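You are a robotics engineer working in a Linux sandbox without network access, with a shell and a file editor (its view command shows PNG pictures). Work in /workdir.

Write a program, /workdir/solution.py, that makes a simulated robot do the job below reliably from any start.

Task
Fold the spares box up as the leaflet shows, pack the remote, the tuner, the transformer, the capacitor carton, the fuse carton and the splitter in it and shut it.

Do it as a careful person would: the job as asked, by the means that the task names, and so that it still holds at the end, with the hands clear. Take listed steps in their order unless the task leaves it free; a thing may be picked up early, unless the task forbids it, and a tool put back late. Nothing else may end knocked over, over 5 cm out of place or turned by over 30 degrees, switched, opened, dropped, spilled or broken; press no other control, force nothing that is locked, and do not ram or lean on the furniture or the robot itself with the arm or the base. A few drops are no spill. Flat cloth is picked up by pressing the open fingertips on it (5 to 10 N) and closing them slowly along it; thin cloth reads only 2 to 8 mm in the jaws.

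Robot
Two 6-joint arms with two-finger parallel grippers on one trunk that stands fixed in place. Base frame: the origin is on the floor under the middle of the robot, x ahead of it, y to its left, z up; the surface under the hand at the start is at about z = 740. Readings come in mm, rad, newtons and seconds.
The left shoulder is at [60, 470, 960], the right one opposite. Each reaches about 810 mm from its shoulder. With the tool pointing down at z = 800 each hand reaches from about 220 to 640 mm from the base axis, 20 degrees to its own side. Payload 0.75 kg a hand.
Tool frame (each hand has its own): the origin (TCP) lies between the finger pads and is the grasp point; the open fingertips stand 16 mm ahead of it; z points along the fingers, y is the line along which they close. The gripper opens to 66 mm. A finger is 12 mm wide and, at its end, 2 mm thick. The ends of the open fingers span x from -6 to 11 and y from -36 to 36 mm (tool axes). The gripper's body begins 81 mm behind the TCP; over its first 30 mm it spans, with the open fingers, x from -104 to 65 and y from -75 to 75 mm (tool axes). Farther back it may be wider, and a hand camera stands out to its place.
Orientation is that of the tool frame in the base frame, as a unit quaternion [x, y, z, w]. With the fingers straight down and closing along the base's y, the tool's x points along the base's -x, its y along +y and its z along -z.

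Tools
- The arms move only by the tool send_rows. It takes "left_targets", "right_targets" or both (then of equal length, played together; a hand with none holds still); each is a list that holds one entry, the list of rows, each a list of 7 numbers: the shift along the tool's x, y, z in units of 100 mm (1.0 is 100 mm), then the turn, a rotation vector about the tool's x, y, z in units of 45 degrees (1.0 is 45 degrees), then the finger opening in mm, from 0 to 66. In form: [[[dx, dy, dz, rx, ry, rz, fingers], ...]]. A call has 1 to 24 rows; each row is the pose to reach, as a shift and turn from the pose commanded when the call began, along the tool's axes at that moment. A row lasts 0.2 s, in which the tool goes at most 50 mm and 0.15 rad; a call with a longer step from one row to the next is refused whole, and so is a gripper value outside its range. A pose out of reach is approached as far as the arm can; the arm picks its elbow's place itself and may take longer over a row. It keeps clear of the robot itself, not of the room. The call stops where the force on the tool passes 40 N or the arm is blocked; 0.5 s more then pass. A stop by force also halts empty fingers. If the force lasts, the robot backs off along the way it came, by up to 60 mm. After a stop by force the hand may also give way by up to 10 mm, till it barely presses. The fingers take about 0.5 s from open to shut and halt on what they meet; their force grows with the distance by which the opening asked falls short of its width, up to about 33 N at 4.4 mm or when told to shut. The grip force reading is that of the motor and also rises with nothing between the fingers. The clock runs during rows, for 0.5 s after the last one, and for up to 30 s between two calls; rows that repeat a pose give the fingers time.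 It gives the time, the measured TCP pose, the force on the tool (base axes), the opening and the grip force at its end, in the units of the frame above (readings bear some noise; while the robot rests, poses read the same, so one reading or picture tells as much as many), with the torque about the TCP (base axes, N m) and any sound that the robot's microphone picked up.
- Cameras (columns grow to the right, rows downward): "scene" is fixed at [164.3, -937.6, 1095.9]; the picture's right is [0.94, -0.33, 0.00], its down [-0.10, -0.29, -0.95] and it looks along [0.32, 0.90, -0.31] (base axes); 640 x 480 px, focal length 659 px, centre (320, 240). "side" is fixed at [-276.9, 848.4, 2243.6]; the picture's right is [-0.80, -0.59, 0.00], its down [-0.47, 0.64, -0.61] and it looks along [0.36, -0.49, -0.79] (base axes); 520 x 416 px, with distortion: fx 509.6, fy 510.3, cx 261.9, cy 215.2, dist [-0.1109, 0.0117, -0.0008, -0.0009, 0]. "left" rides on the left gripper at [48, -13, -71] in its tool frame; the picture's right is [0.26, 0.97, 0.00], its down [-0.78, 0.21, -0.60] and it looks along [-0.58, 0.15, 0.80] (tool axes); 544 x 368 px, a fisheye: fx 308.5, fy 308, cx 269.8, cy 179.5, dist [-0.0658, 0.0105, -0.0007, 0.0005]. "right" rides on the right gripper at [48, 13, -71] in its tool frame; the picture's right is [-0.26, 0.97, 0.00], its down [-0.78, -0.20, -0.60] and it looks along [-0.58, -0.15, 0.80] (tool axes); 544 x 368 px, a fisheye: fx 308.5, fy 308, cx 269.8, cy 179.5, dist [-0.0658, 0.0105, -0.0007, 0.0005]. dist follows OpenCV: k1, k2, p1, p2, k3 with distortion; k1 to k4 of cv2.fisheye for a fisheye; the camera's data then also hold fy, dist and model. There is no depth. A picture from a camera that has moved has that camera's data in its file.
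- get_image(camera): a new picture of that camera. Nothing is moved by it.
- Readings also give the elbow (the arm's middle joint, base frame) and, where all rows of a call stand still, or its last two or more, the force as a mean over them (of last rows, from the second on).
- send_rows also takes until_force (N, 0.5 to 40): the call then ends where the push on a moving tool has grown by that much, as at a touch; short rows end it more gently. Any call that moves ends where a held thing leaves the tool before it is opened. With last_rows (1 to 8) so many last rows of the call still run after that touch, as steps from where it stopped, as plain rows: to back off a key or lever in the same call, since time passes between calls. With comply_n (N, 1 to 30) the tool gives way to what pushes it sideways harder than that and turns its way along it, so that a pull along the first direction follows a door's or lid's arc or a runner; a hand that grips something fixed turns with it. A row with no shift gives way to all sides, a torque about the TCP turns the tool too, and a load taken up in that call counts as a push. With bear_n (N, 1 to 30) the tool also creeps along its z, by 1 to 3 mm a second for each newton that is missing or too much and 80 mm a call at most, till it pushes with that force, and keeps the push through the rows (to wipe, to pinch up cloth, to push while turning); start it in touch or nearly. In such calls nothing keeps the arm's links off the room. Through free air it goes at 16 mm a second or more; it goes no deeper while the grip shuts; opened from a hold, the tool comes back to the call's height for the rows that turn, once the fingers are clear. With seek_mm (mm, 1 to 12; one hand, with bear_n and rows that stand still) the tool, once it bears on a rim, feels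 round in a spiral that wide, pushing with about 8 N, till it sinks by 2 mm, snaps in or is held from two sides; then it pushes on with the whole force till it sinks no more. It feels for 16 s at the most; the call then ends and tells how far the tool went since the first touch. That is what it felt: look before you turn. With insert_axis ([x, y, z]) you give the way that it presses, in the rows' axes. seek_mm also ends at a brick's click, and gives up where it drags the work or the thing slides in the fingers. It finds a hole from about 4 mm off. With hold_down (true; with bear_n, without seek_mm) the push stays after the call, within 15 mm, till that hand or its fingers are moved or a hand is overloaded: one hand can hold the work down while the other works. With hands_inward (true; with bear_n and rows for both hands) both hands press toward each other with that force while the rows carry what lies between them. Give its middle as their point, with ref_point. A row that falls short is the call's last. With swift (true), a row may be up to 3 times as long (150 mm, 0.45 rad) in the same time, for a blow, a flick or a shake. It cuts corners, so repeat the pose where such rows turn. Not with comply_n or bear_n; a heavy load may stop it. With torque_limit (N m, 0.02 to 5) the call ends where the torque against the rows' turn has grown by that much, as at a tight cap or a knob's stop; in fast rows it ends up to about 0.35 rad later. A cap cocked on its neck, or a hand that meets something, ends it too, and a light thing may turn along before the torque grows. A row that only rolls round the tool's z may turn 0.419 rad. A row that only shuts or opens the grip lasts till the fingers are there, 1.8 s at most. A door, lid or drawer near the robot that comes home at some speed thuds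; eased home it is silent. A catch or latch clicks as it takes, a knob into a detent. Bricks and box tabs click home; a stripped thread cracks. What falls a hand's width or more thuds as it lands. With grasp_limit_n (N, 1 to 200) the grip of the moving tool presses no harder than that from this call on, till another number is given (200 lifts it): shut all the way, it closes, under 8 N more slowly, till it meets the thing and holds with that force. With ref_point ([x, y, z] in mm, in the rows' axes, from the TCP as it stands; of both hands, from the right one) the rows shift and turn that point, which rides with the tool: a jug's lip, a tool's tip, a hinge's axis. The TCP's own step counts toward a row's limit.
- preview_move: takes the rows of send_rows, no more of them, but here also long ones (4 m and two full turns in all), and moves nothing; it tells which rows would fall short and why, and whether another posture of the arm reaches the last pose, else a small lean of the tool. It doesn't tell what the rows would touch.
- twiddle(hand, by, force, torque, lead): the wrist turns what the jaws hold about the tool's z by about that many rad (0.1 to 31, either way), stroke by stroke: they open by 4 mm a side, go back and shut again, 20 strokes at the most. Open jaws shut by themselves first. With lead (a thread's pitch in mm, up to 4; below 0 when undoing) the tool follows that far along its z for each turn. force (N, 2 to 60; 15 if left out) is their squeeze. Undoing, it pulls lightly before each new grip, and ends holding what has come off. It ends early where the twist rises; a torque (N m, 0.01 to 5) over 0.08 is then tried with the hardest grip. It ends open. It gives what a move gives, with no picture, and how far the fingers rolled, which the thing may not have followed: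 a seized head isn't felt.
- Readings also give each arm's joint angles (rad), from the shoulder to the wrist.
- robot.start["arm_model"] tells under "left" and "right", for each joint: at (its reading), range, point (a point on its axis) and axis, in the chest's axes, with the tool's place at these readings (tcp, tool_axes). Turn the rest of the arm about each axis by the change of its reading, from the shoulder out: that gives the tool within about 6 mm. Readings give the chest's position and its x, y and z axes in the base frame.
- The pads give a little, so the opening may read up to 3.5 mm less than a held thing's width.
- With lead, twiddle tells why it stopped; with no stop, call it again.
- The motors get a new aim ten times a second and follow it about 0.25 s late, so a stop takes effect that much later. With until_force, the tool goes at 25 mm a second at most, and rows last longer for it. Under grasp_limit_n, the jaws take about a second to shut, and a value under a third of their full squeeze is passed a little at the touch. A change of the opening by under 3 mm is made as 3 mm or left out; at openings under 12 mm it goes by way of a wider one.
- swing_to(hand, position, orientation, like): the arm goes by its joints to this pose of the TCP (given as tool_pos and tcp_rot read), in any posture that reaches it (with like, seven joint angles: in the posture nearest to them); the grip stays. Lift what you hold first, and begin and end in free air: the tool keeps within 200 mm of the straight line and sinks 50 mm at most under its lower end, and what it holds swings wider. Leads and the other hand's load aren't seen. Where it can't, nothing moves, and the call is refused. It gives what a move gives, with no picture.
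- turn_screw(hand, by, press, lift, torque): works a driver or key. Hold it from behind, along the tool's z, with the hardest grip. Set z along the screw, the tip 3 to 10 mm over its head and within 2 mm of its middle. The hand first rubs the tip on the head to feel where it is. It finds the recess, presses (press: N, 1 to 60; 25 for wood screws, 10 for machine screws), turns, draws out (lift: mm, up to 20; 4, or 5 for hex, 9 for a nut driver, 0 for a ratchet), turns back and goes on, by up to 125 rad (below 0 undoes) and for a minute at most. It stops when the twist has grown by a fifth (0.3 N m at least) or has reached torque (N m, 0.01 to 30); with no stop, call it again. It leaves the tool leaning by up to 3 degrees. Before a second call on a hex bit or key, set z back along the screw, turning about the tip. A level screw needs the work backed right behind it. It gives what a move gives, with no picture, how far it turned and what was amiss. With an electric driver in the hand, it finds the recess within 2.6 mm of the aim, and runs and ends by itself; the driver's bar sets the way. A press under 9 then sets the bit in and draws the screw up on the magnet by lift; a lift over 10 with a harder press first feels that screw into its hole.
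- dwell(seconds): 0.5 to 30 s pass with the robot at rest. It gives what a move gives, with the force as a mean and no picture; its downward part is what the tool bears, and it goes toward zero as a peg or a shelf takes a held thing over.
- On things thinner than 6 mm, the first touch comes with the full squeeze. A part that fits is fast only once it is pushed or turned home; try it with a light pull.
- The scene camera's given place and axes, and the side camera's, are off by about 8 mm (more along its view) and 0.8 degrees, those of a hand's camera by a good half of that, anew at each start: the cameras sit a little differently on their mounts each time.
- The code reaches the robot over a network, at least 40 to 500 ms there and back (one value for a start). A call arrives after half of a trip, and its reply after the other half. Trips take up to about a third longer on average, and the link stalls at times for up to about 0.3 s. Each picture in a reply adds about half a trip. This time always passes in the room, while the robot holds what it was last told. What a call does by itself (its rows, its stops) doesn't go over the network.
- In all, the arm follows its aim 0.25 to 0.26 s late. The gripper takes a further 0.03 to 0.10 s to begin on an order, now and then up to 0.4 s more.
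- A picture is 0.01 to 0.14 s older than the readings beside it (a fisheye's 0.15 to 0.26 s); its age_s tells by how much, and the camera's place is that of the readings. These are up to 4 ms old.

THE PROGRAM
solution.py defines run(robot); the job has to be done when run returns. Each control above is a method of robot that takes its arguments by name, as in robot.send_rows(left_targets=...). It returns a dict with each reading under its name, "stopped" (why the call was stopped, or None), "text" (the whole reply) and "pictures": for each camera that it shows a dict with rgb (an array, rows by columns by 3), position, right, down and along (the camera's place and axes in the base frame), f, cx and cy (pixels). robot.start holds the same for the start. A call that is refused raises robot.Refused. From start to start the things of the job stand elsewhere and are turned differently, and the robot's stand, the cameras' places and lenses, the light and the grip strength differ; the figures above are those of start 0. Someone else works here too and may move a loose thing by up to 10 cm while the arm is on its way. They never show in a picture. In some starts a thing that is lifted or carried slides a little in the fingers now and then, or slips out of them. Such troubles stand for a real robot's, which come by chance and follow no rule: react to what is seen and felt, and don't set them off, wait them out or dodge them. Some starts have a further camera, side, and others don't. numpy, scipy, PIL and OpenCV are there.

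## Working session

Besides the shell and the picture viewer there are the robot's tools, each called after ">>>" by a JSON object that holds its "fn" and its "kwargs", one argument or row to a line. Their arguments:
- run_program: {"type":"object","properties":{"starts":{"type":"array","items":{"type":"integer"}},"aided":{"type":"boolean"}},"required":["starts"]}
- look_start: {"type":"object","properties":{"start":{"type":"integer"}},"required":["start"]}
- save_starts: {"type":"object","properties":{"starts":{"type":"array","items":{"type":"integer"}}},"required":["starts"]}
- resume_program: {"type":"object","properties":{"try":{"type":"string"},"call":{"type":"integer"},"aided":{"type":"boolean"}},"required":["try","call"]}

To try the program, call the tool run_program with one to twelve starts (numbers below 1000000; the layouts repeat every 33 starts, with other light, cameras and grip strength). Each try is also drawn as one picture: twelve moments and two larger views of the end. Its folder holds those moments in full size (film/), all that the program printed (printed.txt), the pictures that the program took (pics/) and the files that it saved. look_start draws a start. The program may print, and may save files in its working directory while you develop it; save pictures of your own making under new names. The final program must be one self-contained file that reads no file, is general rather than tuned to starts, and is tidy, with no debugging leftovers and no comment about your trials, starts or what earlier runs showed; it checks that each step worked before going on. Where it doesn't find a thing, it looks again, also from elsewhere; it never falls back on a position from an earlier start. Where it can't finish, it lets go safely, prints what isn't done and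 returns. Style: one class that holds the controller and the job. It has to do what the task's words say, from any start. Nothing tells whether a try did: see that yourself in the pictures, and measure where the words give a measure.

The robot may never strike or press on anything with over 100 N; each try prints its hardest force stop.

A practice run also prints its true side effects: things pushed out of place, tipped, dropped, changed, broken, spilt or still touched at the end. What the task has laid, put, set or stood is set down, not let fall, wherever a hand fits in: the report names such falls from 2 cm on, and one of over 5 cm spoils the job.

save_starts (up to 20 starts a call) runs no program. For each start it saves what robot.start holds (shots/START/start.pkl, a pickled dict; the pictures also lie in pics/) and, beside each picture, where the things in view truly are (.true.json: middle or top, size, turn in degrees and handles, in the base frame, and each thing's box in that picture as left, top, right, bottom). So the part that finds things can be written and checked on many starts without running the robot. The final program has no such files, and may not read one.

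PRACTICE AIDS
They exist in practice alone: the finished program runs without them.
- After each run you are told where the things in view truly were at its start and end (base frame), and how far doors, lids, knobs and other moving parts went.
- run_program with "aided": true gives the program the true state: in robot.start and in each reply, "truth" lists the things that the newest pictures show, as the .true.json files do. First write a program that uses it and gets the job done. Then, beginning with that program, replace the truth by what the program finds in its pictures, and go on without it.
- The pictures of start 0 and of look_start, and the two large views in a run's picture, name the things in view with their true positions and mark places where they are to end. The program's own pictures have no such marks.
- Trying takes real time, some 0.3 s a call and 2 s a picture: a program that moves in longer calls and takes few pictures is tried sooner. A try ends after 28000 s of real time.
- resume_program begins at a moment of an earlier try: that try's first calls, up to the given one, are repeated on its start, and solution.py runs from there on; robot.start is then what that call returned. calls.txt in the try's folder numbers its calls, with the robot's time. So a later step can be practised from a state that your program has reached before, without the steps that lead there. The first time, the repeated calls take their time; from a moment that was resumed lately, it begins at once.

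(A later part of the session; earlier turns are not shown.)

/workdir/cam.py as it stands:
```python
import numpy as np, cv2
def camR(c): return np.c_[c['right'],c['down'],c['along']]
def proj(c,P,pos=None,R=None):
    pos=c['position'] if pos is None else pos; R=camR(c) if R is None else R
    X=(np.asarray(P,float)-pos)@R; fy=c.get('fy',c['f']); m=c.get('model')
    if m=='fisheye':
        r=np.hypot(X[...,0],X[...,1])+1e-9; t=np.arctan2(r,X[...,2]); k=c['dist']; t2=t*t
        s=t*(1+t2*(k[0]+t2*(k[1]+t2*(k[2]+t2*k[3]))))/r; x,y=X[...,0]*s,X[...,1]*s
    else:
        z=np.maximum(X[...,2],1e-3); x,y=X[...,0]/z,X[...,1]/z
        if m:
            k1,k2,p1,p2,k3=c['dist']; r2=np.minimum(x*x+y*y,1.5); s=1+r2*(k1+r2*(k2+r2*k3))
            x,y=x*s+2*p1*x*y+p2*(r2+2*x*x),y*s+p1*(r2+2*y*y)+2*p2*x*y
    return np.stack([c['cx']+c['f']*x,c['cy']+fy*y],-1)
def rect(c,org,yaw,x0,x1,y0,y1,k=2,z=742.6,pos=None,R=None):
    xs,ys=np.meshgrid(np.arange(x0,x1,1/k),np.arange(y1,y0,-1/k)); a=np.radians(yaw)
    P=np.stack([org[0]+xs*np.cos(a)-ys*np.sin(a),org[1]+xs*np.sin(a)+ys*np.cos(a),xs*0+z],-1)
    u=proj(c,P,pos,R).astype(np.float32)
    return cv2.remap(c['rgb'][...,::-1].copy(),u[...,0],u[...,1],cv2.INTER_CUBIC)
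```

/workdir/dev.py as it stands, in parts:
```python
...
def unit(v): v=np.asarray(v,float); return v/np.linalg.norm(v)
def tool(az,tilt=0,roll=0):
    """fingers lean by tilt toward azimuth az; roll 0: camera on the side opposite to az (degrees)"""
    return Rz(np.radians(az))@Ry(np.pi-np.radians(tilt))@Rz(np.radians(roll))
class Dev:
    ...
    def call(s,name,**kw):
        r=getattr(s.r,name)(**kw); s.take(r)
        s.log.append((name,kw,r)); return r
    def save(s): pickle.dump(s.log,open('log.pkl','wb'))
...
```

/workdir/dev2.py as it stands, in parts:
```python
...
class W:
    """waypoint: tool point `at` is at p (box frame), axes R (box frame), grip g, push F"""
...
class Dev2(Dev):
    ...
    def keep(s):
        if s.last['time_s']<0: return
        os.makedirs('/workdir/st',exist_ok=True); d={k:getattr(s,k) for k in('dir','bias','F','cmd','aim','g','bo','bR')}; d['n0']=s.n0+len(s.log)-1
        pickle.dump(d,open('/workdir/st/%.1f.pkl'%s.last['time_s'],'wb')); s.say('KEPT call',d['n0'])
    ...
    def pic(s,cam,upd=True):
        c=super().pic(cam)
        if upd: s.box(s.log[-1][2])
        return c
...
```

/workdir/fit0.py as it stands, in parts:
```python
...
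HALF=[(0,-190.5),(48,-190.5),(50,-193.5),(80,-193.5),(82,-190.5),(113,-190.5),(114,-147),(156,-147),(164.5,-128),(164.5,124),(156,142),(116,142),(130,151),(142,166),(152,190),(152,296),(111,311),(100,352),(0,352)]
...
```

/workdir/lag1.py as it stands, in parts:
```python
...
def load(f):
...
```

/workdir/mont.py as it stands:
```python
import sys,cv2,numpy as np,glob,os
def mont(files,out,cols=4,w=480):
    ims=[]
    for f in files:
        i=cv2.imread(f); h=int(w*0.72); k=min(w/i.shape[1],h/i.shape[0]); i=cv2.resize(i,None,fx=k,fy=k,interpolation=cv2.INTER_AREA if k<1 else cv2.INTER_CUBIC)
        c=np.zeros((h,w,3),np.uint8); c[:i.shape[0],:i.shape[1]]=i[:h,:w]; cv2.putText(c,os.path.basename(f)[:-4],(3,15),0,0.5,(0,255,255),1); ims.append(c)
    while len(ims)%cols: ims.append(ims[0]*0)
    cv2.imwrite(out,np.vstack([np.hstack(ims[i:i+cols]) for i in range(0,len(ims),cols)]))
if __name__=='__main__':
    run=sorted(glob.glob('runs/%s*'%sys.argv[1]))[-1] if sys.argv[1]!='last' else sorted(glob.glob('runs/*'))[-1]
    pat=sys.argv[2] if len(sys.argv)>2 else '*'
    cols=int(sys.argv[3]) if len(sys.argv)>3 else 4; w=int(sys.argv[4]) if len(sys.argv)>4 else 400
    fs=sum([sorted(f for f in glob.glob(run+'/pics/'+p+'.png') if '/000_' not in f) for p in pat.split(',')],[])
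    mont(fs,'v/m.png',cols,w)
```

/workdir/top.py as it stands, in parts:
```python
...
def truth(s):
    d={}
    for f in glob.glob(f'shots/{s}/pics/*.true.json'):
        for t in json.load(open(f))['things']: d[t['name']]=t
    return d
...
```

```bash
cd /workdir
cat top.py; cat fit0.py; python3 - <<'E'
import top,json
t=top.truth(0)
for k,v in t.items(): print(json.dumps(v)[:260])
E
```

```text
import pickle,json,glob
from fit0 import *
def truth(s):
    d={}
    for f in glob.glob(f'shots/{s}/pics/*.true.json'):
        for t in json.load(open(f))['things']: d[t['name']]=t
    return d
if __name__=='__main__':
    ims=[]
    for s in range(33):
        st=pickle.load(open(f'shots/{s}/start.pkl','rb')); k=0.27
        im=rect(st['pictures']['scene'],[0,0],90,-720,620,-850,-100,k=k,z=740)
        px=lambda x,y:(int((y+720)*k),int((x-100)*k))
        for x in (200,300,400,500,600): cv2.line(im,px(x,-720),px(x,620),(255,255,255) if x==300 else (90,90,90),1)
        cv2.line(im,px(100,0),px(850,0),(90,90,90),1)
        for y in (470,-470): cv2.circle(im,px(60,y),int(590*k),(0,0,255),1)
        cv2.putText(im,str(s),(3,18),0,0.6,(0,255,255),2); ims.append(im)
    ims+=[ims[0]*0]*2
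    cv2.imwrite('v/a.png',np.vstack([np.hstack(ims[i:i+5]) for i in range(0,35,5)]))
import numpy as np,cv2,pickle
from scipy.ndimage import map_coordinates
from cam import *; from kin import *
from dev import rv,mat
T=2.6
HALF=[(0,-190.5),(48,-190.5),(50,-193.5),(80,-193.5),(82,-190.5),(113,-190.5),(114,-147),(156,-147),(164.5,-128),(164.5,124),(156,142),(116,142),(130,151),(142,166),(152,190),(152,296),(111,311),(100,352),(0,352)]
def outline(H,step=5):
    P=[];N=[]
    for sg in (1,-1):
        for a,b in zip(H[:-1],H[1:]):
            a=np.array(a,float);b=np.array(b,float);L=np.linalg.norm(b-a)
            if L<12: continue
            t=(b-a)/L
            for u in np.linspace(4,L-4,max(1,int(L/step))):
                p=a+t*u; P.append([sg*p[0],p[1],0]); N.append([sg*t[1],-t[0],0])
    return np.array(P),np.array(N)
def feats(c):
    im=cv2.GaussianBlur(c['rgb'].astype(np.float32),(0,0),0.7)
    return im
def search(c,im,P,N,pos,R,rng):
    P=P.copy(); P[:,2]+=np.where(((pos-P)*N).sum(1)>0,0,T)
    t=np.cross(N,[0,0,1.]); u=proj(c,P,pos,R); d=proj(c,P+t,pos,R)-u; n=np.c_[d[:,1],-d[:,0]]; n/=np.linalg.norm(n,axis=1)[:,None]+1e-9
    n*=np.sign(((proj(c,P+N,pos,R)-u)*n).sum(1))[:,None]
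    s=np.arange(-rng-3,rng+3.1,0.5); U=u[:,None]+n[:,None]*s[None,:,None]
    V=np.stack([map_coordinates(im[...,k],[U[...,1],U[...,0]],order=1,cval=np.nan) for k in range(3)],-1)
    ch=np.log(V[...,0]+5)-np.log(V[...,1]+5)
    g=V[:,5:-7,0]-V[:,7:-5,0]; ok=(ch[:,:-12]>0.04)&(ch[:,12:]<-0.08)&(V[:,12:,1]>45)
    g=np.nan_to_num(g*ok); j=g.argmax(1); i=np.arange(len(P)); j=np.clip(j,1,g.shape[1]-2)
    a,b,e=g[i,j-1],g[i,j],g[i,j+1]; good=(b>8)&(a>0)&(e>0)&(b>=a)&(b>=e)
    o=s[j+6]+0.25*(a-e)/np.minimum(a-2*b+e,-1e-6)
    return P[good],(u+n*o[:,None])[good],n[good]
def fitcam(c,P,N,rngs=(35,25,15,10,6,4,3,3)):
    im=feats(c); x=np.zeros(6); p0,R0=c['position'],camR(c); u_,_,v_=np.linalg.svd(R0); R0=u_@v_
    pose=lambda x:(p0+x[:3],mat(x[3:])@R0)
    sig=np.array([12,12,12,.06,.06,.06])
    for rng in rngs:
        Q,u,n=search(c,im,P,N,*pose(x),rng)
        f=lambda x:((proj(c,Q,*pose(x))-u)*n).sum(1)
        for it in range(4):
            r=f(x); J=np.stack([(f(x+np.eye(6)[k]*sig[k]*1e-3)-r)/1e-3 for k in range(6)],1)
            sc=rng/5; w=1/(1+(r/sc)**2)/(2*sc)**2
            H=J.T@(J*w[:,None])+np.eye(6); x-=sig*np.linalg.solve(H,J.T@(w*r)+x/sig)
    return pose(x),x,np.median(abs(f(x))),len(Q),np.sqrt(np.diag(np.linalg.inv(H)))*sig
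if __name__=='__main__':
    np.set_printoptions(precision=1,suppress=True,linewidth=200)
    L=pickle.load(open('runs/005_start0/log.pkl','rb'))
    P,N=outline(HALF); Rb=Rz(np.radians(-6)); o=np.array([394,-49,740.]); Pw=P@Rb.T+o; Nw=N@Rb.T
    ims=[]
    for i,(nm,kw,r) in enumerate(L[:30]):
        for k,c in r['pictures'].items():
            (p,R),x,e,n,sd=fitcam(c,Pw,Nw)
            print(i,k,x[:3],np.degrees(x[3:]),'%.2f'%e,n,sd[:3])
            if i in (2,3,9,15,16):
                im=rect(c,o,-6,-10,180,-210,370,k=2,pos=p,R=R)
                cv2.polylines(im,[np.int32((np.array(HALF)*[2,-2]+[20,740])*8)],False,(0,0,255),1,cv2.LINE_AA,3)
                for x in (116.5,): cv2.line(im,(int(2*x+20),0),(int(2*x+20),1200),(255,0,0),1)
                for y in (-91.6,91.6,139.6,312.5,-139.7): cv2.line(im,(0,int(740-2*y)),(100,int(740-2*y)),(255,0,0),1)
                ims.append(im)
    cv2.imwrite('v/a.png',np.hstack(ims))
{"name": "spares box", "centre": [394.0, -49.0, 741.0], "size": [233.0, 183.0, 3.0], "yaw": -6.0, "tilt": 0, "foot_top_z": [740.0, 743.0], "box": [64, -81, 267, 151]}
{"name": "remote", "centre": [394.0, 402.0, 749.0], "size": [42.0, 130.0, 18.0], "yaw": -175.0, "tilt": 0, "foot_top_z": [740.0, 758.0], "box": [434, 103, 502, 146]}
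{"name": "spares box inside", "top": [394.0, -47.0, 743.0], "size": [206.0, 146.0], "yaw": -6.0}
{"name": "tuner", "centre": [415.0, -426.0, 748.0], "size": [63.0, 38.0, 17.0], "yaw": -163.0, "tilt": 0, "foot_top_z": [740.0, 757.0], "box": [-47, 35, -16, 87]}
{"name": "transformer", "centre": [597.0, 379.0, 756.0], "size": [40.0, 36.0, 32.0], "yaw": -124.0, "tilt": 0, "foot_top_z": [740.0, 772.0]}
{"name": "capacitor carton", "centre": [445.0, -330.0, 755.0], "size": [55.0, 36.0, 30.0], "yaw": 98.0, "tilt": 0, "foot_top_z": [740.0, 770.0], "box": [-30, 55, 16, 103]}
{"name": "fuse carton", "centre": [555.0, -458.0, 751.0], "size": [50.0, 30.0, 22.0], "yaw": -68.0, "tilt": 0, "foot_top_z": [740.0, 762.0], "box": [-38, 118, -23, 135]}
{"name": "splitter", "centre": [327.0, -318.0, 750.0], "size": [61.0, 26.0, 20.0], "yaw": 14.0, "tilt": 0, "foot_top_z": [740.0, 760.0], "box": [-32, -36, 27, 41]}
{"name": "spares box inner wall", "centre": [376.0, -218.0, 741.0], "handles": [[375.0, -234.0, 741.0]], "moves": "turns", "axis": [-0.99, 0.1, 0.0], "pivot": [379.0, -194.0, 741.0], "now": 0.0, "shut_open": [90.0, 0.0], "box": [-6, -76, 109, 120]}
{"name": "spares box wall top", "centre": [379.0, -191.0, 741.0], "moves": "turns", "axis": [-0.99, 0.1, 0.0], "pivot": [380.0, -188.0, 741.0], "now": -0.0, "shut_open": [90.0, 0.0], "box": [23, -66, 107, 114]}
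{"name": "spares box back wall", "centre": [406.0, 66.0, 741.0], "moves": "turns", "axis": [0.99, -0.1, 0.0], "pivot": [403.0, 42.0, 741.0], "now": -0.0, "shut_open": [90.0, 0.0], "box": [208, -29, 317, 154]}
{"name": "spares box left back ear", "centre": [266.0, 80.0, 741.0], "handles": [[278.0, 100.0, 741.0]], "moves": "turns", "axis": [0.99, -0.1, 0.0], "pivot": [262.0, 53.0, 741.0], "now": 0.0, "shut_open": [90.0, 0.0], "box": [264, -66, 327, -16]}
{"name": "spares box front wall", "centre": [382.0, -164.0, 741.0], "moves": "turns", "axis": [-0.99, 0.1, 0.0], "pivot": [384.0, -140.0, 741.0], "now": -0.0, "shut_open": [90.0, 0.0], "box": [27, -76, 133, 120]}
{"name": "reflector screen", "centre": [470.0, -563.0, 785.0], "size": [62.0, 240.0, 90.0], "yaw": -90.0, "tilt": 0, "foot_top_z": [740.0, 830.0], "box": [-54, 112, -48, 126]}
{"name": "spares box left side", "centre": [254.0, -34.0, 741.0], "moves": "turns", "axis": [0.1, 0.99, 0.0], "pivot": [278.0, -37.0, 741.0], "now": 0.0, "shut_open": [90.0, 0.0], "box": [89, -113, 281, -4]}
{"name": "spares box right front ear", "centre": [522.0, -180.0, 741.0], "handles": [[515.0, -202.0, 741.0]], "moves": "turns", "axis": [-0.99, 0.1, 0.0], "pivot": [525.0, -151.0, 741.0], "now": -0.0, "shut_open": [90.0, 0.0], "box": [52, 107, 68, 117]}
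```

```bash
cd /workdir && cat > lay.py <<'E'
from top import *
ims=[]
for s in range(33):
    st=pickle.load(open(f'shots/{s}/start.pkl','rb')); k=0.25; t=truth(s)
    im=rect(st['pictures']['scene'],[0,0],90,-720,620,-850,-100,k=k,z=740)
    px=lambda P:np.int32(np.c_[(P[:,1]+720)*k,(P[:,0]-100)*k]*8)
    b=t['spares box']; H=np.array(HALF+[(-x,y) for x,y in HALF[::-1]]); R=Rz(np.radians(b['yaw']))[:2,:2]
    cv2.polylines(im,[px(H@R.T+b['centre'][:2])],True,(0,0,255),1,cv2.LINE_AA,3)
    for n,v in t.items():
        if 'size' in v and not n.startswith('spares'):
            C=np.array([[1,1],[1,-1],[-1,-1],[-1,1]])*np.array(v['size'][:2])/2@Rz(np.radians(v['yaw']))[:2,:2].T+v['centre'][:2]
            cv2.polylines(im,[px(C)],True,(0,255,255) if 'refl' not in n else (255,0,255),1,cv2.LINE_AA,3)
    for x in (200,400,600): cv2.line(im,(0,int((x-100)*k)),(8,int((x-100)*k)),(255,255,255),1)
    cv2.line(im,(int(720*k),0),(int(720*k),8),(255,255,255),1)
    cv2.putText(im,'%d (%d,%d) %d'%(s,*b['centre'][:2],b['yaw']),(3,14),0,0.45,(255,255,255),1); ims.append(im)
ims+=[ims[0]*0]*2
cv2.imwrite('v/a.png',np.vstack([np.hstack(ims[i:i+5]) for i in range(0,35,5)]))
E
python3 lay.py
```

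```text
(no output)
```

View /workdir/v/a.png

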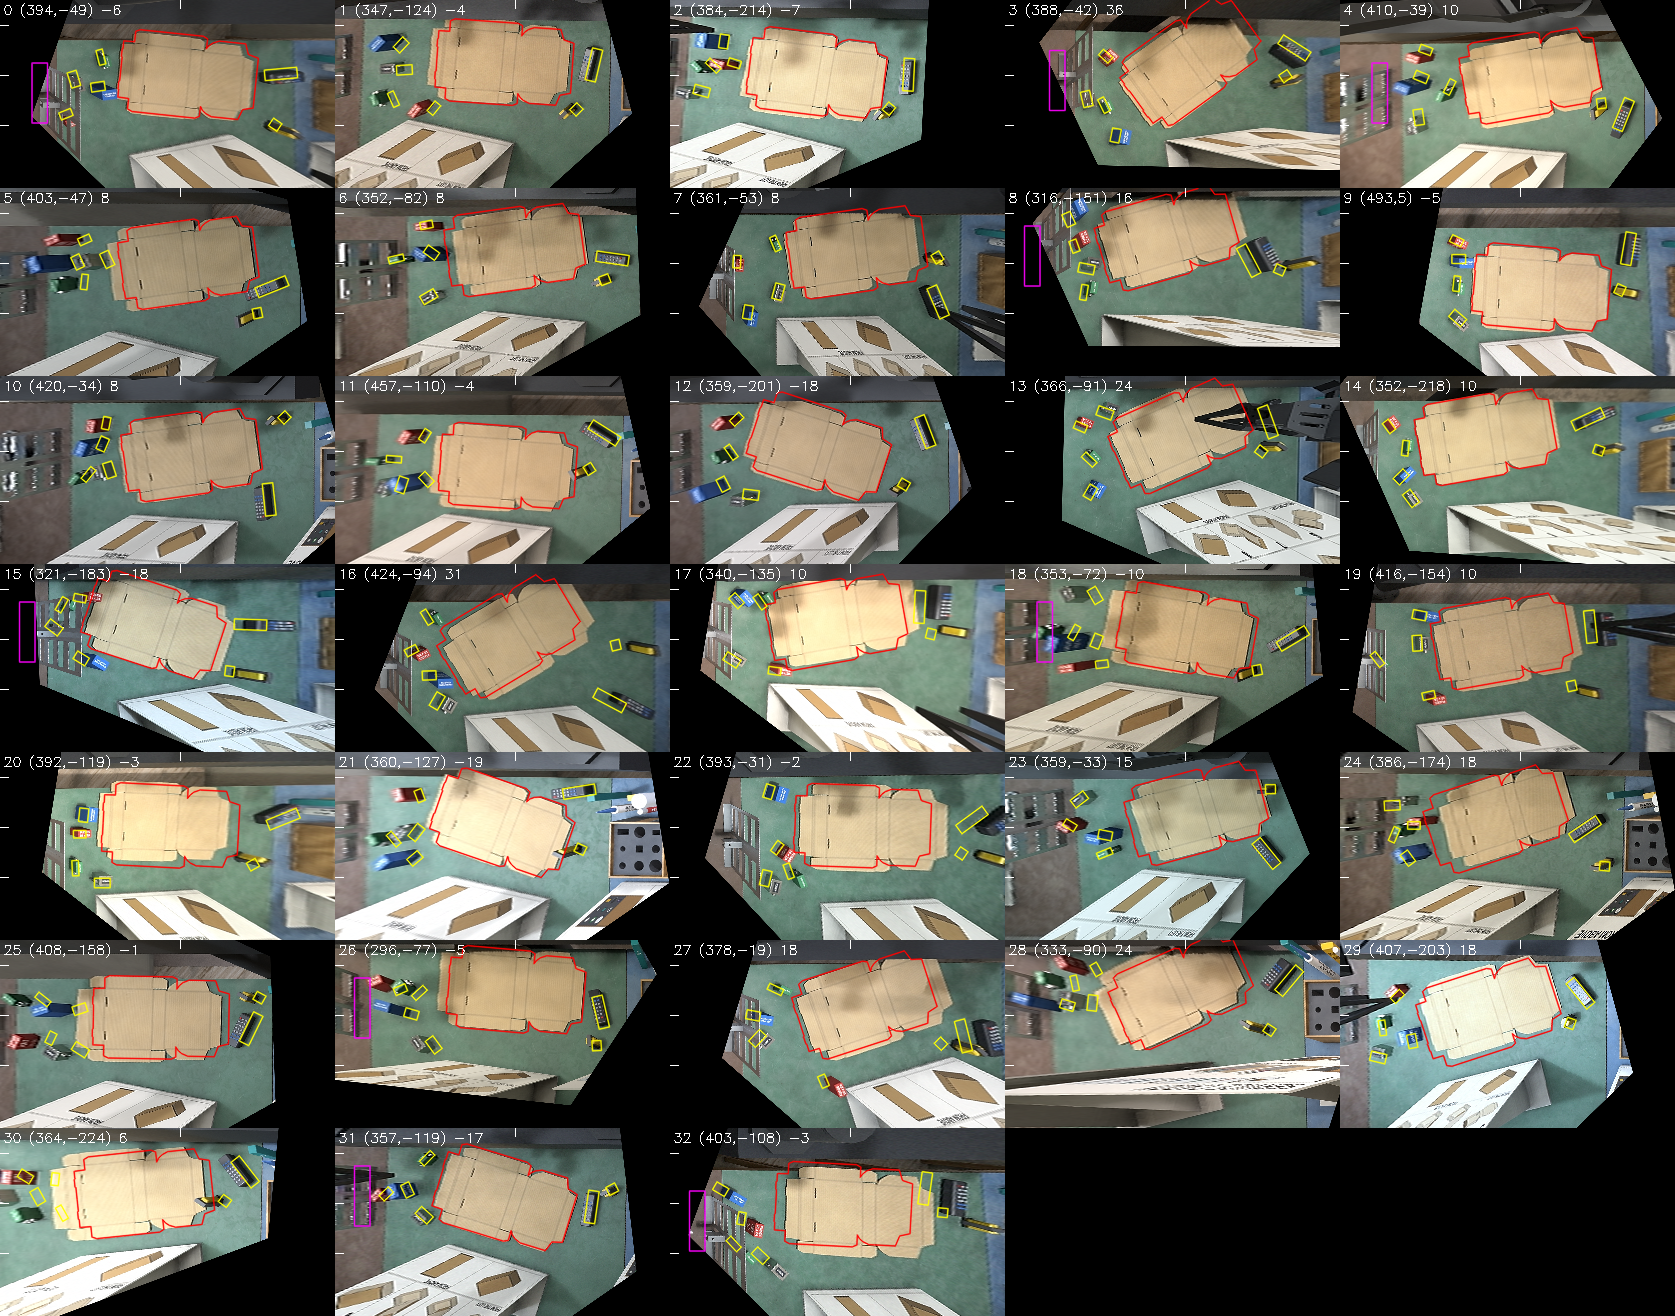

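```bash
cd /workdir && rm -f st/*.pkl && cat > ops.py <<'E'
from dev2 import *
rad=np.radians
def hand(h,lx=0,ly=0):
    """closing along X, camera toward the own shoulder; lean ly along the arm's heading, then lx toward +X"""
    return Ry(-rad(lx))@tool(90*SG[h],ly)
def outer(R,sx,g=66): return (9.3,g/2*np.sign(R[0,1]*sx),16)
TIP=(9.3,0,16)
def drag(d,x,y,yaw,F=6):
    RL,RR=hand('left',0,10),hand('right',0,10)
    def P(z,f=0): return dict(left=W([0,230,z],RL,0,[0,0,-f],TIP),right=W([0,-40,z],RR,0,[0,0,-f],TIP))
    d.run(**P(60)); d.run(**P(15),learn=True); d.run(**P(2.6,F),v=5)
    d.bo=np.array([x,y,740.]); d.bR=Rz(rad(yaw))
    d.run(**P(2.6,F),v=8,tag='drag'); d.run(**P(70)); d.pic('scene')
def plank(d,sx,y,N,top,under=0):
    """side sx is held down, the opposite edge is lifted"""
    h,o=('right','left') if sx>0 else ('left','right'); ty={'left':10,'right':35}
    RH=hand(h,0,ty[h]); RO=hand(o,5*sx,ty[o]); a=outer(RO,-sx)
    def lift(psi,r=281,z=0,n=N,fz=0):
        T=Ry(sx*rad(psi)); return W(np.array([sx*116.5,y,1.3])+T@[-sx*r,0,z-1.3],T@RO,66,T@[sx*n,0,-fz],a)
    hold=lambda z,f=0:W([sx*137,y,z],RH,0,[0,0,-f],TIP)
    d.run(**{h:hold(70),o:lift(0,287,70,0)}); d.run(**{h:hold(15),o:lift(0,287,15,0)},learn=True)
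    d.run(**{h:hold(2.6,18),o:lift(0,286,under,0,4*(under==0))},v=5,tag='down')
    d.run(**{o:[lift(0,281,under,0,4*(under==0)),lift(0,281,under,N,4*(under==0))]},v=4,tag='engage')
    up=[lift(p,z=under) for p in (0,1,3,6,*np.arange(12,top+1,6))]
    d.run(**{o:up},v=35,tag='up'); d.pic('scene',False)
    d.call('dwell',seconds=3)
    d.run(**{o:up[::-1][1:-1]+[lift(.5,287,under,0)]},v=35,tag='lower')
    d.run(**{h:hold(70),o:lift(0,290,70,0)}); d.pic('scene')
E
cat > solution.py <<'E'
import sys; sys.path.insert(0,'/workdir')
from ops import *
def run(robot):
    d=Dev2(robot)
    try: job(d)
    finally: d.save()
def job(d):
    drag(d,430,-50,0); d.keep()
    plank(d,1,0,8,36); d.keep()
E
python3 dry.py 0
```

```text
Traceback (most recent call last):
  File "/workdir/dry.py", line 25, in <module>
    f=Fake(int(sys.argv[1]),float(sys.argv[2]) if len(sys.argv)>2 else None); os.chdir('/tmp'); import solution; solution.run(f); print('dry ok, s:',f.t)
                                                                                                                 ~~~~~~~~~~~~^^^
  File "/workdir/solution.py", line 5, in run
    try: job(d)
         ~~~^^^
  File "/workdir/solution.py", line 9, in job
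    plank(d,1,0,8,36); d.keep()
    ~~~~~^^^^^^^^^^^^
  File "/workdir/ops.py", line 25, in plank
    d.run(**{o:up},v=35,tag='up'); d.pic('scene',False)
    ~~~~~^^^^^^^^^^^^^^^^^^^^^^^^
  File "/workdir/dev2.py", line 69, in run
    q=s.inv(h,p,R); s.dir[h]=np.clip(s.dir[h]+(q-q0)/.001,-1,1); q0=q; c,hw=band(h,q)
  File "/workdir/dev2.py", line 45, in inv
    if q is None: raise ValueError('reach %s %s'%(h,p))
                  ^^^^^^^^^^^^^^^^^^^^^^^^^^^^^^^^^^^^^
ValueError: reach left [339.7 -56.4 882.5]
```

```bash
cd /workdir && sed -i "s/ty={'left':10,'right':35}/ty={'left':30,'right':35}/; s/T@RO,66/Ry(sx*rad(psi)*.5)@RO,66/" ops.py && python3 dry.py 0
```

```text
dry ok, s: 35.2
```

>>> {"fn": "run_program", "kwargs": {
  "starts": [0],
  "aided": true
}}

```text
start 0: the program ran to its end; ended at 31 s after 16 calls; force stops 0; side effects: none; picture: runs/019_start0/film.png
truly, at the start (base frame, mm): spares box middle [394.0, -49.0, 741.0], turned -6.0 degrees; remote middle [394.0, 402.0, 749.0], turned -175.0 degrees; spares box inside top [394.0, -47.0, 743.0], turned -6.0 degrees; tuner middle [415.0, -426.0, 748.0], turned -163.0 degrees; transformer middle [597.0, 379.0, 756.0], turned -124.0 degrees; capacitor carton middle [445.0, -330.0, 755.0], turned 98.0 degrees; fuse carton middle [555.0, -458.0, 751.0], turned -68.0 degrees; splitter middle [327.0, -318.0, 750.0], turned 14.0 degrees; spares box inner wall middle [376.0, -218.0, 741.0], turned to 0.0 degrees (shut 90.0, open 0.0); spares box wall top middle [379.0, -191.0, 741.0], turned to -0.0 degrees (shut 90.0, open 0.0); spares box back wall middle [406.0, 66.0, 741.0], turned to -0.0 degrees (shut 90.0, open 0.0); spares box left back ear middle [266.0,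 80.0, 741.0], turned to 0.0 degrees (shut 90.0, open 0.0); spares box front wall middle [382.0, -164.0, 741.0], turned to -0.0 degrees (shut 90.0, open 0.0); reflector screen middle [470.0, -563.0, 785.0], turned -90.0 degrees; spares box left side middle [254.0, -34.0, 741.0], turned to 0.0 degrees (shut 90.0, open 0.0); spares box right front ear middle [522.0, -180.0, 741.0], turned to -0.0 degrees (shut 90.0, open 0.0)
truly, at the end (base frame, mm): spares box middle [419.0, -53.0, 742.0], turned -2.0 degrees; remote middle [394.0, 402.0, 749.0], turned -175.0 degrees; spares box inside top [419.0, -51.0, 743.0], turned -2.0 degrees; tuner middle [415.0, -426.0, 748.0], turned -163.0 degrees; transformer middle [597.0, 379.0, 756.0], turned -124.0 degrees; capacitor carton middle [445.0, -330.0, 755.0], turned 98.0 degrees; fuse carton middle [555.0, -458.0, 751.0], turned -68.0 degrees; splitter middle [327.0, -318.0, 750.0], turned 14.0 degrees; spares box right side middle [560.0, -58.0, 745.0], turned to 9.3 degrees (shut 90.0, open 0.0); spares box left side middle [279.0, -47.0, 742.0], turned to 0.9 degrees (shut 90.0, open 0.0); spares box left back ear middle [283.0, 68.0, 742.0], turned to 0.0 degrees (shut 90.0, open 0.0); spares box right back ear middle [564.0, 57.0, 745.0], turned to 0.2 degrees (shut 90.0, open 0.0); spares box right front ear middle [555.0, -175.0, 745.0], turned to 0.2 degrees (shut 90.0, open 0.0); spares box left front ear middle [275.0, -165.0, 742.0], turned to 0.0 degrees (shut 90.0, open 0.0); spares box back wall middle [424.0, 63.0, 742.0], turned to -0.0 degrees (shut 90.0, open 0.0); spares box front wall middle [415.0, -168.0, 742.0], turned to 0.6 degrees (shut 90.0, open 0.0)
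truly, parts that move: spares box inner wall turns from 90 (shut) to 0 (open) degrees: 0 at the start, 0 to 0 on the way, -0 at the end; spares box wall top turns from 90 (shut) to 0 (open) degrees: -0 at the start, -0 to -0 on the way, -0 at the end; spares box back wall turns from 90 (shut) to 0 (open) degrees: -0 at the start, -0 to 9.9 on the way, -0 at the end; spares box left back ear turns from 90 (shut) to 0 (open) degrees: 0 at the start, 0 to 0 on the way, 0 at the end; spares box front wall turns from 90 (shut) to 0 (open) degrees: -0 at the start, -0 to 1.2 on the way, 0.6 at the end; spares box left side turns from 90 (shut) to 0 (open) degrees: 0 at the start, 0 to 4.3 on the way, 0.9 at the end; spares box right front ear turns from 90 (shut) to 0 (open) degrees: -0 at the start, -0 to 0.2 on the way, 0.2 at the end; spares box lid turns from 90 (shut) to 0 (open) degrees: 0 at the start, 0 to 0 on the way, 0 at the end
```

```bash
cd /workdir && W=170 ./lg && python3 mont.py last '*' 3 500
```

```text
1 l at [-0.3 228.8 63. ] err [-0.3 -1.2 3. ] F [0.2 0.9 1. ] g 0.0 
1 r at [-0.3 -36.9 59.5] err [-0.3 3.1 -0.5] F [-2.6 -2.4 0.6] g 0.0 
2 l at [-1.4 230.1 19.7] err [-1.4 0.1 4.7] F [-0.4 -0.6 0.4] g 0.0 
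2 r at [-1.5 -38.7 12. ] err [-1.5 1.3 -3. ] F [0.5 0.4 1.7] g 0.0 
3 l at [-2. 231. 2.] err [-2. 1. -0.6] F [-3.5 1.6 12.8] g 0.0 
3 r at [-4. -41.9 2.1] err [-4. -1.9 -0.5] F [-1.9 -2.9 8.6] g 0.0 
4 drag l at [-1.7 231.1 1.5] err [-1.7 1.1 -1.1] F [-3.7 2.4 9.2] g 0.0 
4 drag r at [-7.2 -39.6 1.9] err [-7.2 0.4 -0.7] F [-6.1 -4.2 6.5] g 0.0 
5 l at [1.8 229.5 67.7] err [1.8 -0.5 -2.3] F [-0.8 0.3 -2.4] g 0.0 
5 r at [2.3 -39.8 73.4] err [2.3 0.2 3.4] F [0.3 0.5 -0.9] g 0.0 
6 pic scene box=[424, -49, 742.0],-2,0
KEPT call 6
7 l at [-172.4 0.5 69.6] err [-1.9 0.5 -0.4] F [-1.1 3.5 1.7] g 65.9 
7 r at [137.4 -2.1 73.8] err [0.4 -2.1 3.8] F [-5.3 -1.9 0.9] g 0.0 
8 l at [-173.2 -0. 12.9] err [-2.7 -0. -2.1] F [-0.2 0.8 1.8] g 65.9 
8 r at [137.2 -1.8 18.1] err [0.2 -1.8 3.1] F [-4.2 -2.5 1.5] g 0.0 
9 down l at [-170. 2.5 -0.4] err [-0.5 2.5 -0.4] F [-4. 8.9 9.1] g 65.9 
9 down r at [135.9 -3.2 -0.2] err [-1.1 -3.2 -2.8] F [-7.7 -7.2 21.7] g 0.0 
10 engage l at [-164.6 2.1 -0.7] err [-0.1 2.1 -0.7] F [-11. 6.8 8.4] g 65.9 
11 up l at [-111.5 2. 160.6] err [0.1 2. -4.9] F [-8.8 2.6 1.5] g 65.9 
12 pic scene box=[446, -51, 808.0],-1,34 rs=34 ls=4 bW=10
14 lower l at [-165. -1.7 6.7] err [5.5 -1.7 4.2] F [1.9 -2.1 -2.3] g 65.9 
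15 l at [-168.7 0.7 71.2] err [4.8 0.7 1.2] F [0.5 0.3 -1.6] g 65.9 
15 r at [141. -2. 72.1] err [4. -2. 2.1] F [1.8 0.2 -1.7] g 0.0 
16 pic scene box=[419, -53, 742.0],-2,0 rs=9 ls=1 fW=1
KEPT call 16
```

```bash
cd /workdir
sed -n 1,25p fing.py; ls st
```

```text
import numpy as np,cv2,pickle
from scipy.ndimage import map_coordinates
from scipy.optimize import least_squares
from cam import *; from kin import *
from dev import rv,mat,Ro
MP={'left':np.array([48.0,-12.6,-71.6]),'right':np.array([48.2,12.8,-69.4])}
def mountR(h):
    s=SG[h]; a=np.array([-0.5772,-0.153*s,0.8021]); r=np.array([-0.256*s,0.9667,0]); r-=a*(r@a)/(a@a); a/=np.linalg.norm(a); r/=np.linalg.norm(r)
    return np.c_[r,np.cross(a,r),a]
def edges(g,half=33):
    xa,xb,sb,ta,sx,sy,dy,sby,dz,dy2=g; P=[];D=[];K=[]; half=half+dy
    for sg in (1,-1):
        for u in np.linspace(.2,.8,6): P.append([xa+(xb-xa)*u,sg*(half+dy2*(1-u)),16+dz]); D.append([-sg,0,0])
        for u in np.arange(3,40,2.): P.append([xb-sb*u,sg*(half+sby*u),16+dz-u]); D.append([-sg*sb,0,-sg])
        for u in np.arange(3,30,2.): P.append([xa+sx*u,sg*(half+ta+sy*u),16+dz-u]); D.append([sg*sx,sy,-sg]); D[-1]=[-v for v in D[-1]]
    return np.array(P),np.array(D)
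def pose(h,x): return MP[h]+x[:3],mat(x[3:])@mountR(h)
def search(c,im,P,D,pos,R,rng):
    u=proj(c,P,pos,R); d=proj(c,P+D*.1,pos,R)-u; n=np.c_[-d[:,1],d[:,0]]; n/=np.linalg.norm(n,axis=1)[:,None]
    s=np.arange(-rng-3,rng+3.1,0.5); U=u[:,None]+n[:,None]*s[None,:,None]
    V=map_coordinates(im,[U[...,1],U[...,0]],order=1,mode='nearest')
    g=(V[:,7:-5]-V[:,5:-7])*(V[:,:-12]<70)*(V[:,12:]>V[:,:-12]*1.5+15); j=np.clip(g.argmax(1),1,g.shape[1]-2); i=np.arange(len(P))
    a,b,e=g[i,j-1],g[i,j],g[i,j+1]; good=(b>6)&(a>0)&(e>0)&(b>=a)&(b>=e)
    o=s[j+6]+0.25*(a-e)/np.minimum(a-2*b+e,-1e-6)
    return good,u+n*o[:,None],n
10.6.pkl
30.6.pkl
```

```bash
cd /workdir && cat >> ops.py <<'E'
U=np.arange(0,61,1.)
def finger(g,side=0):
    """points on the long edges of one finger (side +-1 in tool y) or of both"""
    return np.array([[x,s*y,16-u] for s in ((side,) if side else (1,-1)) for u in U for x in (-.5-.21*u,9.3+.35*u) for y in (g/2+.09*u,g/2+2.07+.42*u)])
def touch(R,P,at,tip,n,plane,up,edge):
    """shift tip (the place of tool point `at`) along n till the finger points below the edge just touch the plane"""
    Q=(P-at)@R.T+tip; m=Q@up<=edge
    return tip+n*(plane-(Q[m]@n).min())
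def hold(d,h,x,y,z=2.6,F=0,ty=30): return W([x,y,z],hand(h,0,ty),0,[0,0,-F],TIP)
def side(d,sx,a0,top=146,F=6,secs=8):
    h,o=('right','left') if sx>0 else ('left','right'); y=-50*sx
    R=hand(h,-5*sx,35 if sx>0 else 20); a=outer(R,sx); P=finger(66,np.sign(a[1])); H=np.array([sx*116.5,y,1.3])
    def arc(th,f=0,gap=0):
        t=rad(th); u=np.array([sx*np.cos(t),0,np.sin(t)]); n=np.array([sx*np.sin(t),0,-np.cos(t)])
        if th<=100:
            e=H+48*u+1.3*n; dz=min(9,e[2]); p=e-[sx*(dz*np.tan(rad(10))-gap),0,dz]; N=-n if th>45 else unit(-n-.7*u)
        else: p=H+39*u+1.3*n; N=-n
        return W(p,R,66,N*f,a)
    out=lambda z:W([sx*171,y,z],R,66,at=a)
    d.run(**{h:out(70),o:hold(d,o,0,-y*1.3,70)}); d.run(**{h:out(15),o:hold(d,o,0,-y*1.3,15)},learn=True)
    d.run(**{h:out(0),o:hold(d,o,0,-y*1.3,F=18)},v=5,tag='down')
    d.run(**{h:[arc(a0),arc(a0,2)]+[arc(t,2+t/70) for t in np.arange(20,top-9,10)]+[arc(top,F)]},v=10,tag='fold'); d.pic('scene',False)
    d.call('dwell',seconds=secs); d.pic('scene',False)
    d.run(**{h:[arc(t) for t in (130,110,90)]+[W([sx*135,y,45],R,66,at=a),W([sx*135,y,80],R,66,at=a)]},v=12,tag='back')
    d.run(**{o:hold(d,o,0,-y*1.3,80)}); d.pic('scene')
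def ear(d,sx,sy,top,secs=3,a0=-20):
    h='left' if sy>0 else 'right'; R=hand(h,0,30 if sx>0 else 15); P=finger(0); H=np.array([sx*116.5,sy*88.3,0]); a=np.array([4.4,0,16])
    def arc(ph,gap=0,z=35,f=0):
        t=rad(ph); u=np.array([-sx*np.sin(t),sy*np.cos(t),0]); n=np.array([sx*np.cos(t),sy*np.sin(t),0])
        return W(touch(R,P,a,H+33*u+[0,0,35],n,H@n+1.3+gap,np.array([0,0,1.]),49.3)+[0,0,z-35],R,0,-n*f,a)
    d.run(**{h:arc(a0,7,80)}); d.run(**{h:arc(a0,7)},learn=True,v=12)
    d.run(**{h:[arc(p,f=.5+max(p,0)/200) for p in (*np.arange(a0,top-7,15),top)]},v=10,tag='ear'); d.pic('scene',False)
    d.call('dwell',seconds=secs)
    d.run(**{h:[arc(top-20),arc(top-45),arc(top-70),arc(top-70,2,80)]},v=12,tag='back'); d.pic('scene')
E
cat > solution.py <<'E'
import sys; sys.path.insert(0,'/workdir')
from ops import *
def run(robot):
    d=Dev2(robot)
    try: job(d)
    finally: d.save()
def job(d):
    plank(d,-1,0,5,42); d.keep()
    side(d,1,9); d.keep()
    side(d,-1,9); d.keep()
E
python3 dry.py 0 30.6
```

```text
dry ok, s: 77.2
```

>>> {"fn": "resume_program", "kwargs": {
  "try": "runs/019_start0",
  "call": 16,
  "aided": true
}}

```text
start 0: the program ran to its end; ended at 100 s after 30 calls; force stops 0; side effects: none; picture: runs/020_start0/film.png
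truly, at the start (base frame, mm): spares box middle [394.0, -49.0, 741.0], turned -6.0 degrees; remote middle [394.0, 402.0, 749.0], turned -175.0 degrees; spares box inside top [394.0, -47.0, 743.0], turned -6.0 degrees; tuner middle [415.0, -426.0, 748.0], turned -163.0 degrees; transformer middle [597.0, 379.0, 756.0], turned -124.0 degrees; capacitor carton middle [445.0, -330.0, 755.0], turned 98.0 degrees; fuse carton middle [555.0, -458.0, 751.0], turned -68.0 degrees; splitter middle [327.0, -318.0, 750.0], turned 14.0 degrees; spares box inner wall middle [376.0, -218.0, 741.0], turned to 0.0 degrees (shut 90.0, open 0.0); spares box wall top middle [379.0, -191.0, 741.0], turned to -0.0 degrees (shut 90.0, open 0.0); spares box back wall middle [406.0, 66.0, 741.0], turned to -0.0 degrees (shut 90.0, open 0.0); spares box left back ear middle [266.0, 80.0, 741.0], turned to 0.0 degrees (shut 90.0, open 0.0); spares box front wall middle [382.0, -164.0, 741.0], turned to -0.0 degrees (shut 90.0, open 0.0); reflector screen middle [470.0, -563.0, 785.0], turned -90.0 degrees; spares box left side middle [254.0, -34.0, 741.0], turned to 0.0 degrees (shut 90.0, open 0.0); spares box right front ear middle [522.0, -180.0, 741.0], turned to -0.0 degrees (shut 90.0, open 0.0)
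truly, at the end (base frame, mm): spares box middle [416.0, -51.0, 741.0], turned -7.0 degrees; remote middle [394.0, 402.0, 749.0], turned -175.0 degrees; spares box inside top [416.0, -49.0, 743.0], turned -7.0 degrees; tuner middle [415.0, -426.0, 748.0], turned -163.0 degrees; transformer middle [597.0, 379.0, 756.0], turned -124.0 degrees; capacitor carton middle [445.0, -330.0, 755.0], turned 98.0 degrees; fuse carton middle [555.0, -458.0, 751.0], turned -68.0 degrees; splitter middle [327.0, -318.0, 750.0], turned 14.0 degrees; spares box front wall middle [402.0, -166.0, 742.0], turned to 0.3 degrees (shut 90.0, open 0.0); spares box left side middle [277.0, -34.0, 747.0], turned to 13.4 degrees (shut 90.0, open 0.0); spares box left back ear middle [291.0, 80.0, 748.0], turned to 1.1 degrees (shut 90.0, open 0.0); spares box wall top middle [398.0, -193.0, 742.0], turned to -0.0 degrees (shut 90.0, open 0.0); spares box inner wall middle [395.0, -220.0, 742.0], turned to -0.0 degrees (shut 90.0, open 0.0); spares box right front ear middle [521.0, -182.0, 765.0], turned to -1.0 degrees (shut 90.0, open 0.0); spares box right side middle [535.0, -66.0, 765.0], turned to 80.7 degrees (shut 90.0, open 0.0); spares box back wall middle [430.0, 64.0, 742.0], turned to 0.0 degrees (shut 90.0, open 0.0)
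truly, parts that move: spares box inner wall turns from 90 (shut) to 0 (open) degrees: 0 at the start, 0 to 0 on the way, -0 at the end; spares box wall top turns from 90 (shut) to 0 (open) degrees: -0 at the start, -0 to -0 on the way, -0 at the end; spares box back wall turns from 90 (shut) to 0 (open) degrees: -0 at the start, -0 to 11.9 on the way, 0 at the end; spares box left back ear turns from 90 (shut) to 0 (open) degrees: 0 at the start, 0 to 1.4 on the way, 1.1 at the end; spares box front wall turns from 90 (shut) to 0 (open) degrees: -0 at the start, -0 to 1.4 on the way, 0.3 at the end; spares box left side turns from 90 (shut) to 0 (open) degrees: 0 at the start, 0 to 38.8 on the way, 13.4 at the end; spares box right front ear turns from 90 (shut) to 0 (open) degrees: -0 at the start, -4 to 0.2 on the way, -1 at the end; spares box lid turns from 90 (shut) to 0 (open) degrees: 0 at the start, -0.1 to 0 on the way, -0.1 at the end
```

```bash
cd /workdir && W=170 ./lg && python3 mont.py last '*' 4 400
```

```text
state 30.6.pkl 30.9
17 l at [-133.1 1.1 72.2] err [3.9 1.1 2.2] F [-3.3 3.1 0.2] g 0.0 
17 r at [172.3 0.3 70.9] err [1.8 0.3 0.9] F [-2.1 -1.4 1.3] g 65.9 
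18 l at [-132.1 1.8 16.4] err [4.9 1.8 1.4] F [-1.2 0.1 1.8] g 0.0 
18 r at [170.4 0.3 15.3] err [-0.1 0.3 0.3] F [-5.2 -3.1 0.7] g 65.9 
19 down l at [-135.3 4.8 0.9] err [1.7 4.8 -1.7] F [-1.6 8.9 23.2] g 0.0 
19 down r at [169.1 -1.9 -2. ] err [-0.4 -1.9 -2. ] F [-3.9 -4. 6.5] g 65.6 
20 engage r at [166. -2.4 -1.1] err [1.5 -2.4 -1.1] F [8. 1.1 1.5] g 65.9 
21 up r at [92. -0.4 182.8] err [-1.2 -0.4 -5.5] F [6.8 3.4 0.6] g 65.9 
6 pic scene box=[393, -53, 815.0],-2,39 ls=39 rs=24 lbe=1 bW=12 fW=1
24 lower r at [168.6 3. 1.7] err [-1.9 3. -0.8] F [-4.6 -3. 1.9] g 65.9 
25 l at [-134.7 0.1 69.7] err [2.3 0.1 -0.3] F [-0.4 0.1 -1.5] g 0.0 
25 r at [173.9 1.8 70.3] err [0.4 1.8 0.3] F [1.6 0.4 -1.9] g 65.9 
10 pic scene box=[417, -51, 741.0],-3,0 ls=9 rs=13 lbe=1 fW=1
KEPT call 26
27 l at [-0.6 63.1 68.4] err [-0.6 -1.9 -1.6] F [-3.4 2.7 0.7] g 0.0 
27 r at [171.5 -49.7 68.8] err [0.5 0.3 -1.2] F [5.4 2.9 -1.5] g 65.9 
28 l at [-1.9 62.4 13.1] err [-1.9 -2.6 -1.9] F [-1.4 1.2 0.4] g 0.0 
28 r at [172. -50.6 15.1] err [1. -0.6 0.1] F [-3.7 -2.6 0.9] g 65.9 
29 down l at [-2.2 66.5 1.1] err [-2.2 1.5 -1.5] F [-2.6 3.3 18.6] g 0.0 
29 down r at [172.5 -49.2 0.1] err [1.5 0.8 0.1] F [-3.5 -2.8 2.6] g 65.9 
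30 fold r at [88.7 -51.8 28.5] err [3.8 -1.8 4.3] F [6.8 -0.3 4.6] g 65.9 
15 pic scene box=[415, -53, 741.0],-4,0 rs=136 rfe=-3 rbe=-3 lbe=1
17 pic scene box=[415, -53, 741.0],-4,0 rs=136 rfe=-4 rbe=-4 lbe=1
34 back r at [134.8 -49.8 81.1] err [-0.2 0.2 1.1] F [0.4 0.7 -1.4] g 65.9 
35 l at [-0.3 64.8 80.5] err [-0.3 -0.2 0.5] F [-0.5 0.1 -2.1] g 0.0 
20 pic scene box=[410, -47, 741.0],-4,0 rs=81 rfe=-1 rbe=-1 lbe=1 ls=9
KEPT call 36
37 l at [-171.5 47.6 69.7] err [-0.5 -2.4 -0.3] F [2.6 -2.9 -1.7] g 65.9 
37 r at [-1.7 -63.3 67.2] err [-1.7 1.7 -2.8] F [2.4 2. -2.3] g 0.0 
38 l at [-172.6 49.3 16. ] err [-1.6 -0.7 1. ] F [-0.8 -0.6 1.3] g 65.9 
38 r at [-2.9 -63.2 13.4] err [-2.9 1.8 -1.6] F [-1. -1.9 1.8] g 0.0 
39 down l at [-174.2 53.6 -2. ] err [-3.2 3.6 -2. ] F [-1.4 3.4 1.4] g 65.9 
39 down r at [-2.9 -66.1 1.6] err [-2.9 -1.1 -1. ] F [-6.6 -8.4 23.5] g 0.0 
40 fold l at [-78.3 59.8 17.3] err [6.6 9.8 -6.8] F [-2.7 1.9 1.6] g 65.9 
25 pic scene box=[420, -47, 741.0],-6,0 ls=13 lbe=1 rfe=-1
27 pic scene box=[420, -47, 741.0],-6,0 ls=13 lbe=1 rfe=-1
44 back l at [-133.6 51.2 78.9] err [1.4 1.2 -1.1] F [0.6 0.3 -3.1] g 65.9 
45 r at [1.2 -65.6 80.7] err [1.2 -0.6 0.7] F [-0.1 -0.2 -2.2] g 0.0 
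30 pic scene box=[416, -51, 741.0],-7,0 ls=13 lbe=1 rfe=-1 rs=81
KEPT call 46
```

```bash
cd /workdir && ls st && python3 - <<'E'
s=open('ops.py').read()
s=s.replace("dz=min(9,e[2]); p=e-[sx*(dz*np.tan(rad(10))-gap),0,dz]; N=-n if th>45 else unit(-n-.7*u)","dz=min(np.interp(th,[60,100],[16,9]),e[2]); p=e-[sx*(dz*np.tan(rad(10))-gap),0,dz]; N=-n if th>65 else unit(-n-np.interp(th,[20,70],[5,0])*u)")
s=s.replace("[arc(a0),arc(a0,2)]+[arc(t,2+t/70) for t in np.arange(20,top-9,10)]","[arc(a0),arc(a0,6)]+[arc(t,max(2+t/70,8-t/12)) for t in np.arange(20,top-9,10)]")
open('ops.py','w').write(s)
E
cat > solution.py <<'E'
import sys; sys.path.insert(0,'/workdir')
from ops import *
def run(robot):
    d=Dev2(robot)
    try: job(d)
    finally: d.save()
def job(d):
    side(d,-1,12,top=150,F=10); d.keep()
    for sy in (-1,1):
        o='left' if sy<0 else 'right'
        H=lambda z,F=0:W([0,-sy*60,z],hand(o,0,25),50,[0,0,-F],TIP)
        d.run(**{o:H(80)}); d.run(**{o:H(15)},learn=True); d.run(**{o:H(2.6,15)},v=5)
        for sx in (-1,1): ear(d,sx,sy,150)
        d.run(**{o:H(90)}); d.keep()
E
python3 dry.py 0 $(ls st | sort -n | tail -1 | sed 's/.pkl//')
```

```text
10.6.pkl
30.6.pkl
49.4.pkl
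74.4.pkl
99.1.pklTraceback (most recent call last):
  File "/workdir/dry.py", line 25, in <module>
    f=Fake(int(sys.argv[1]),float(sys.argv[2]) if len(sys.argv)>2 else None); os.chdir('/tmp'); import solution; solution.run(f); print('dry ok, s:',f.t)
                                                                                                                 ~~~~~~~~~~~~^^^
  File "/workdir/solution.py", line 5, in run
    try: job(d)
         ~~~^^^
  File "/workdir/solution.py", line 13, in job
    for sx in (-1,1): ear(d,sx,sy,150)
                      ~~~^^^^^^^^^^^^^
  File "/workdir/ops.py", line 59, in ear
    d.run(**{h:arc(a0,7,80)}); d.run(**{h:arc(a0,7)},learn=True,v=12)
    ~~~~~^^^^^^^^^^^^^^^^^^^^
  File "/workdir/dev2.py", line 69, in run
    q=s.inv(h,p,R); s.dir[h]=np.clip(s.dir[h]+(q-q0)/.001,-1,1); q0=q; c,hw=band(h,q)
  File "/workdir/dev2.py", line 45, in inv
    if q is None: raise ValueError('reach %s %s'%(h,p))
                  ^^^^^^^^^^^^^^^^^^^^^^^^^^^^^^^^^^^^^
ValueError: reach left [558.7  45.2 836.2]
```

```bash
cd /workdir && sed -i "s/R=hand(h,0,30 if sx>0 else 15); P=finger(0)/R=hand(h,0,40 if sx>0 else 15); P=finger(0)/" ops.py && python3 dry.py 0 99.1
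```

```text
Traceback (most recent call last):
  File "/workdir/dry.py", line 25, in <module>
    f=Fake(int(sys.argv[1]),float(sys.argv[2]) if len(sys.argv)>2 else None); os.chdir('/tmp'); import solution; solution.run(f); print('dry ok, s:',f.t)
                                                                                                                 ~~~~~~~~~~~~^^^
  File "/workdir/solution.py", line 5, in run
    try: job(d)
         ~~~^^^
  File "/workdir/solution.py", line 13, in job
    for sx in (-1,1): ear(d,sx,sy,150)
                      ~~~^^^^^^^^^^^^^
  File "/workdir/ops.py", line 59, in ear
    d.run(**{h:arc(a0,7,80)}); d.run(**{h:arc(a0,7)},learn=True,v=12)
    ~~~~~^^^^^^^^^^^^^^^^^^^^
  File "/workdir/dev2.py", line 69, in run
    q=s.inv(h,p,R); s.dir[h]=np.clip(s.dir[h]+(q-q0)/.001,-1,1); q0=q; c,hw=band(h,q)
  File "/workdir/dev2.py", line 45, in inv
    if q is None: raise ValueError('reach %s %s'%(h,p))
                  ^^^^^^^^^^^^^^^^^^^^^^^^^^^^^^^^^^^^^
ValueError: reach left [588.6  43.2 835.1]
```

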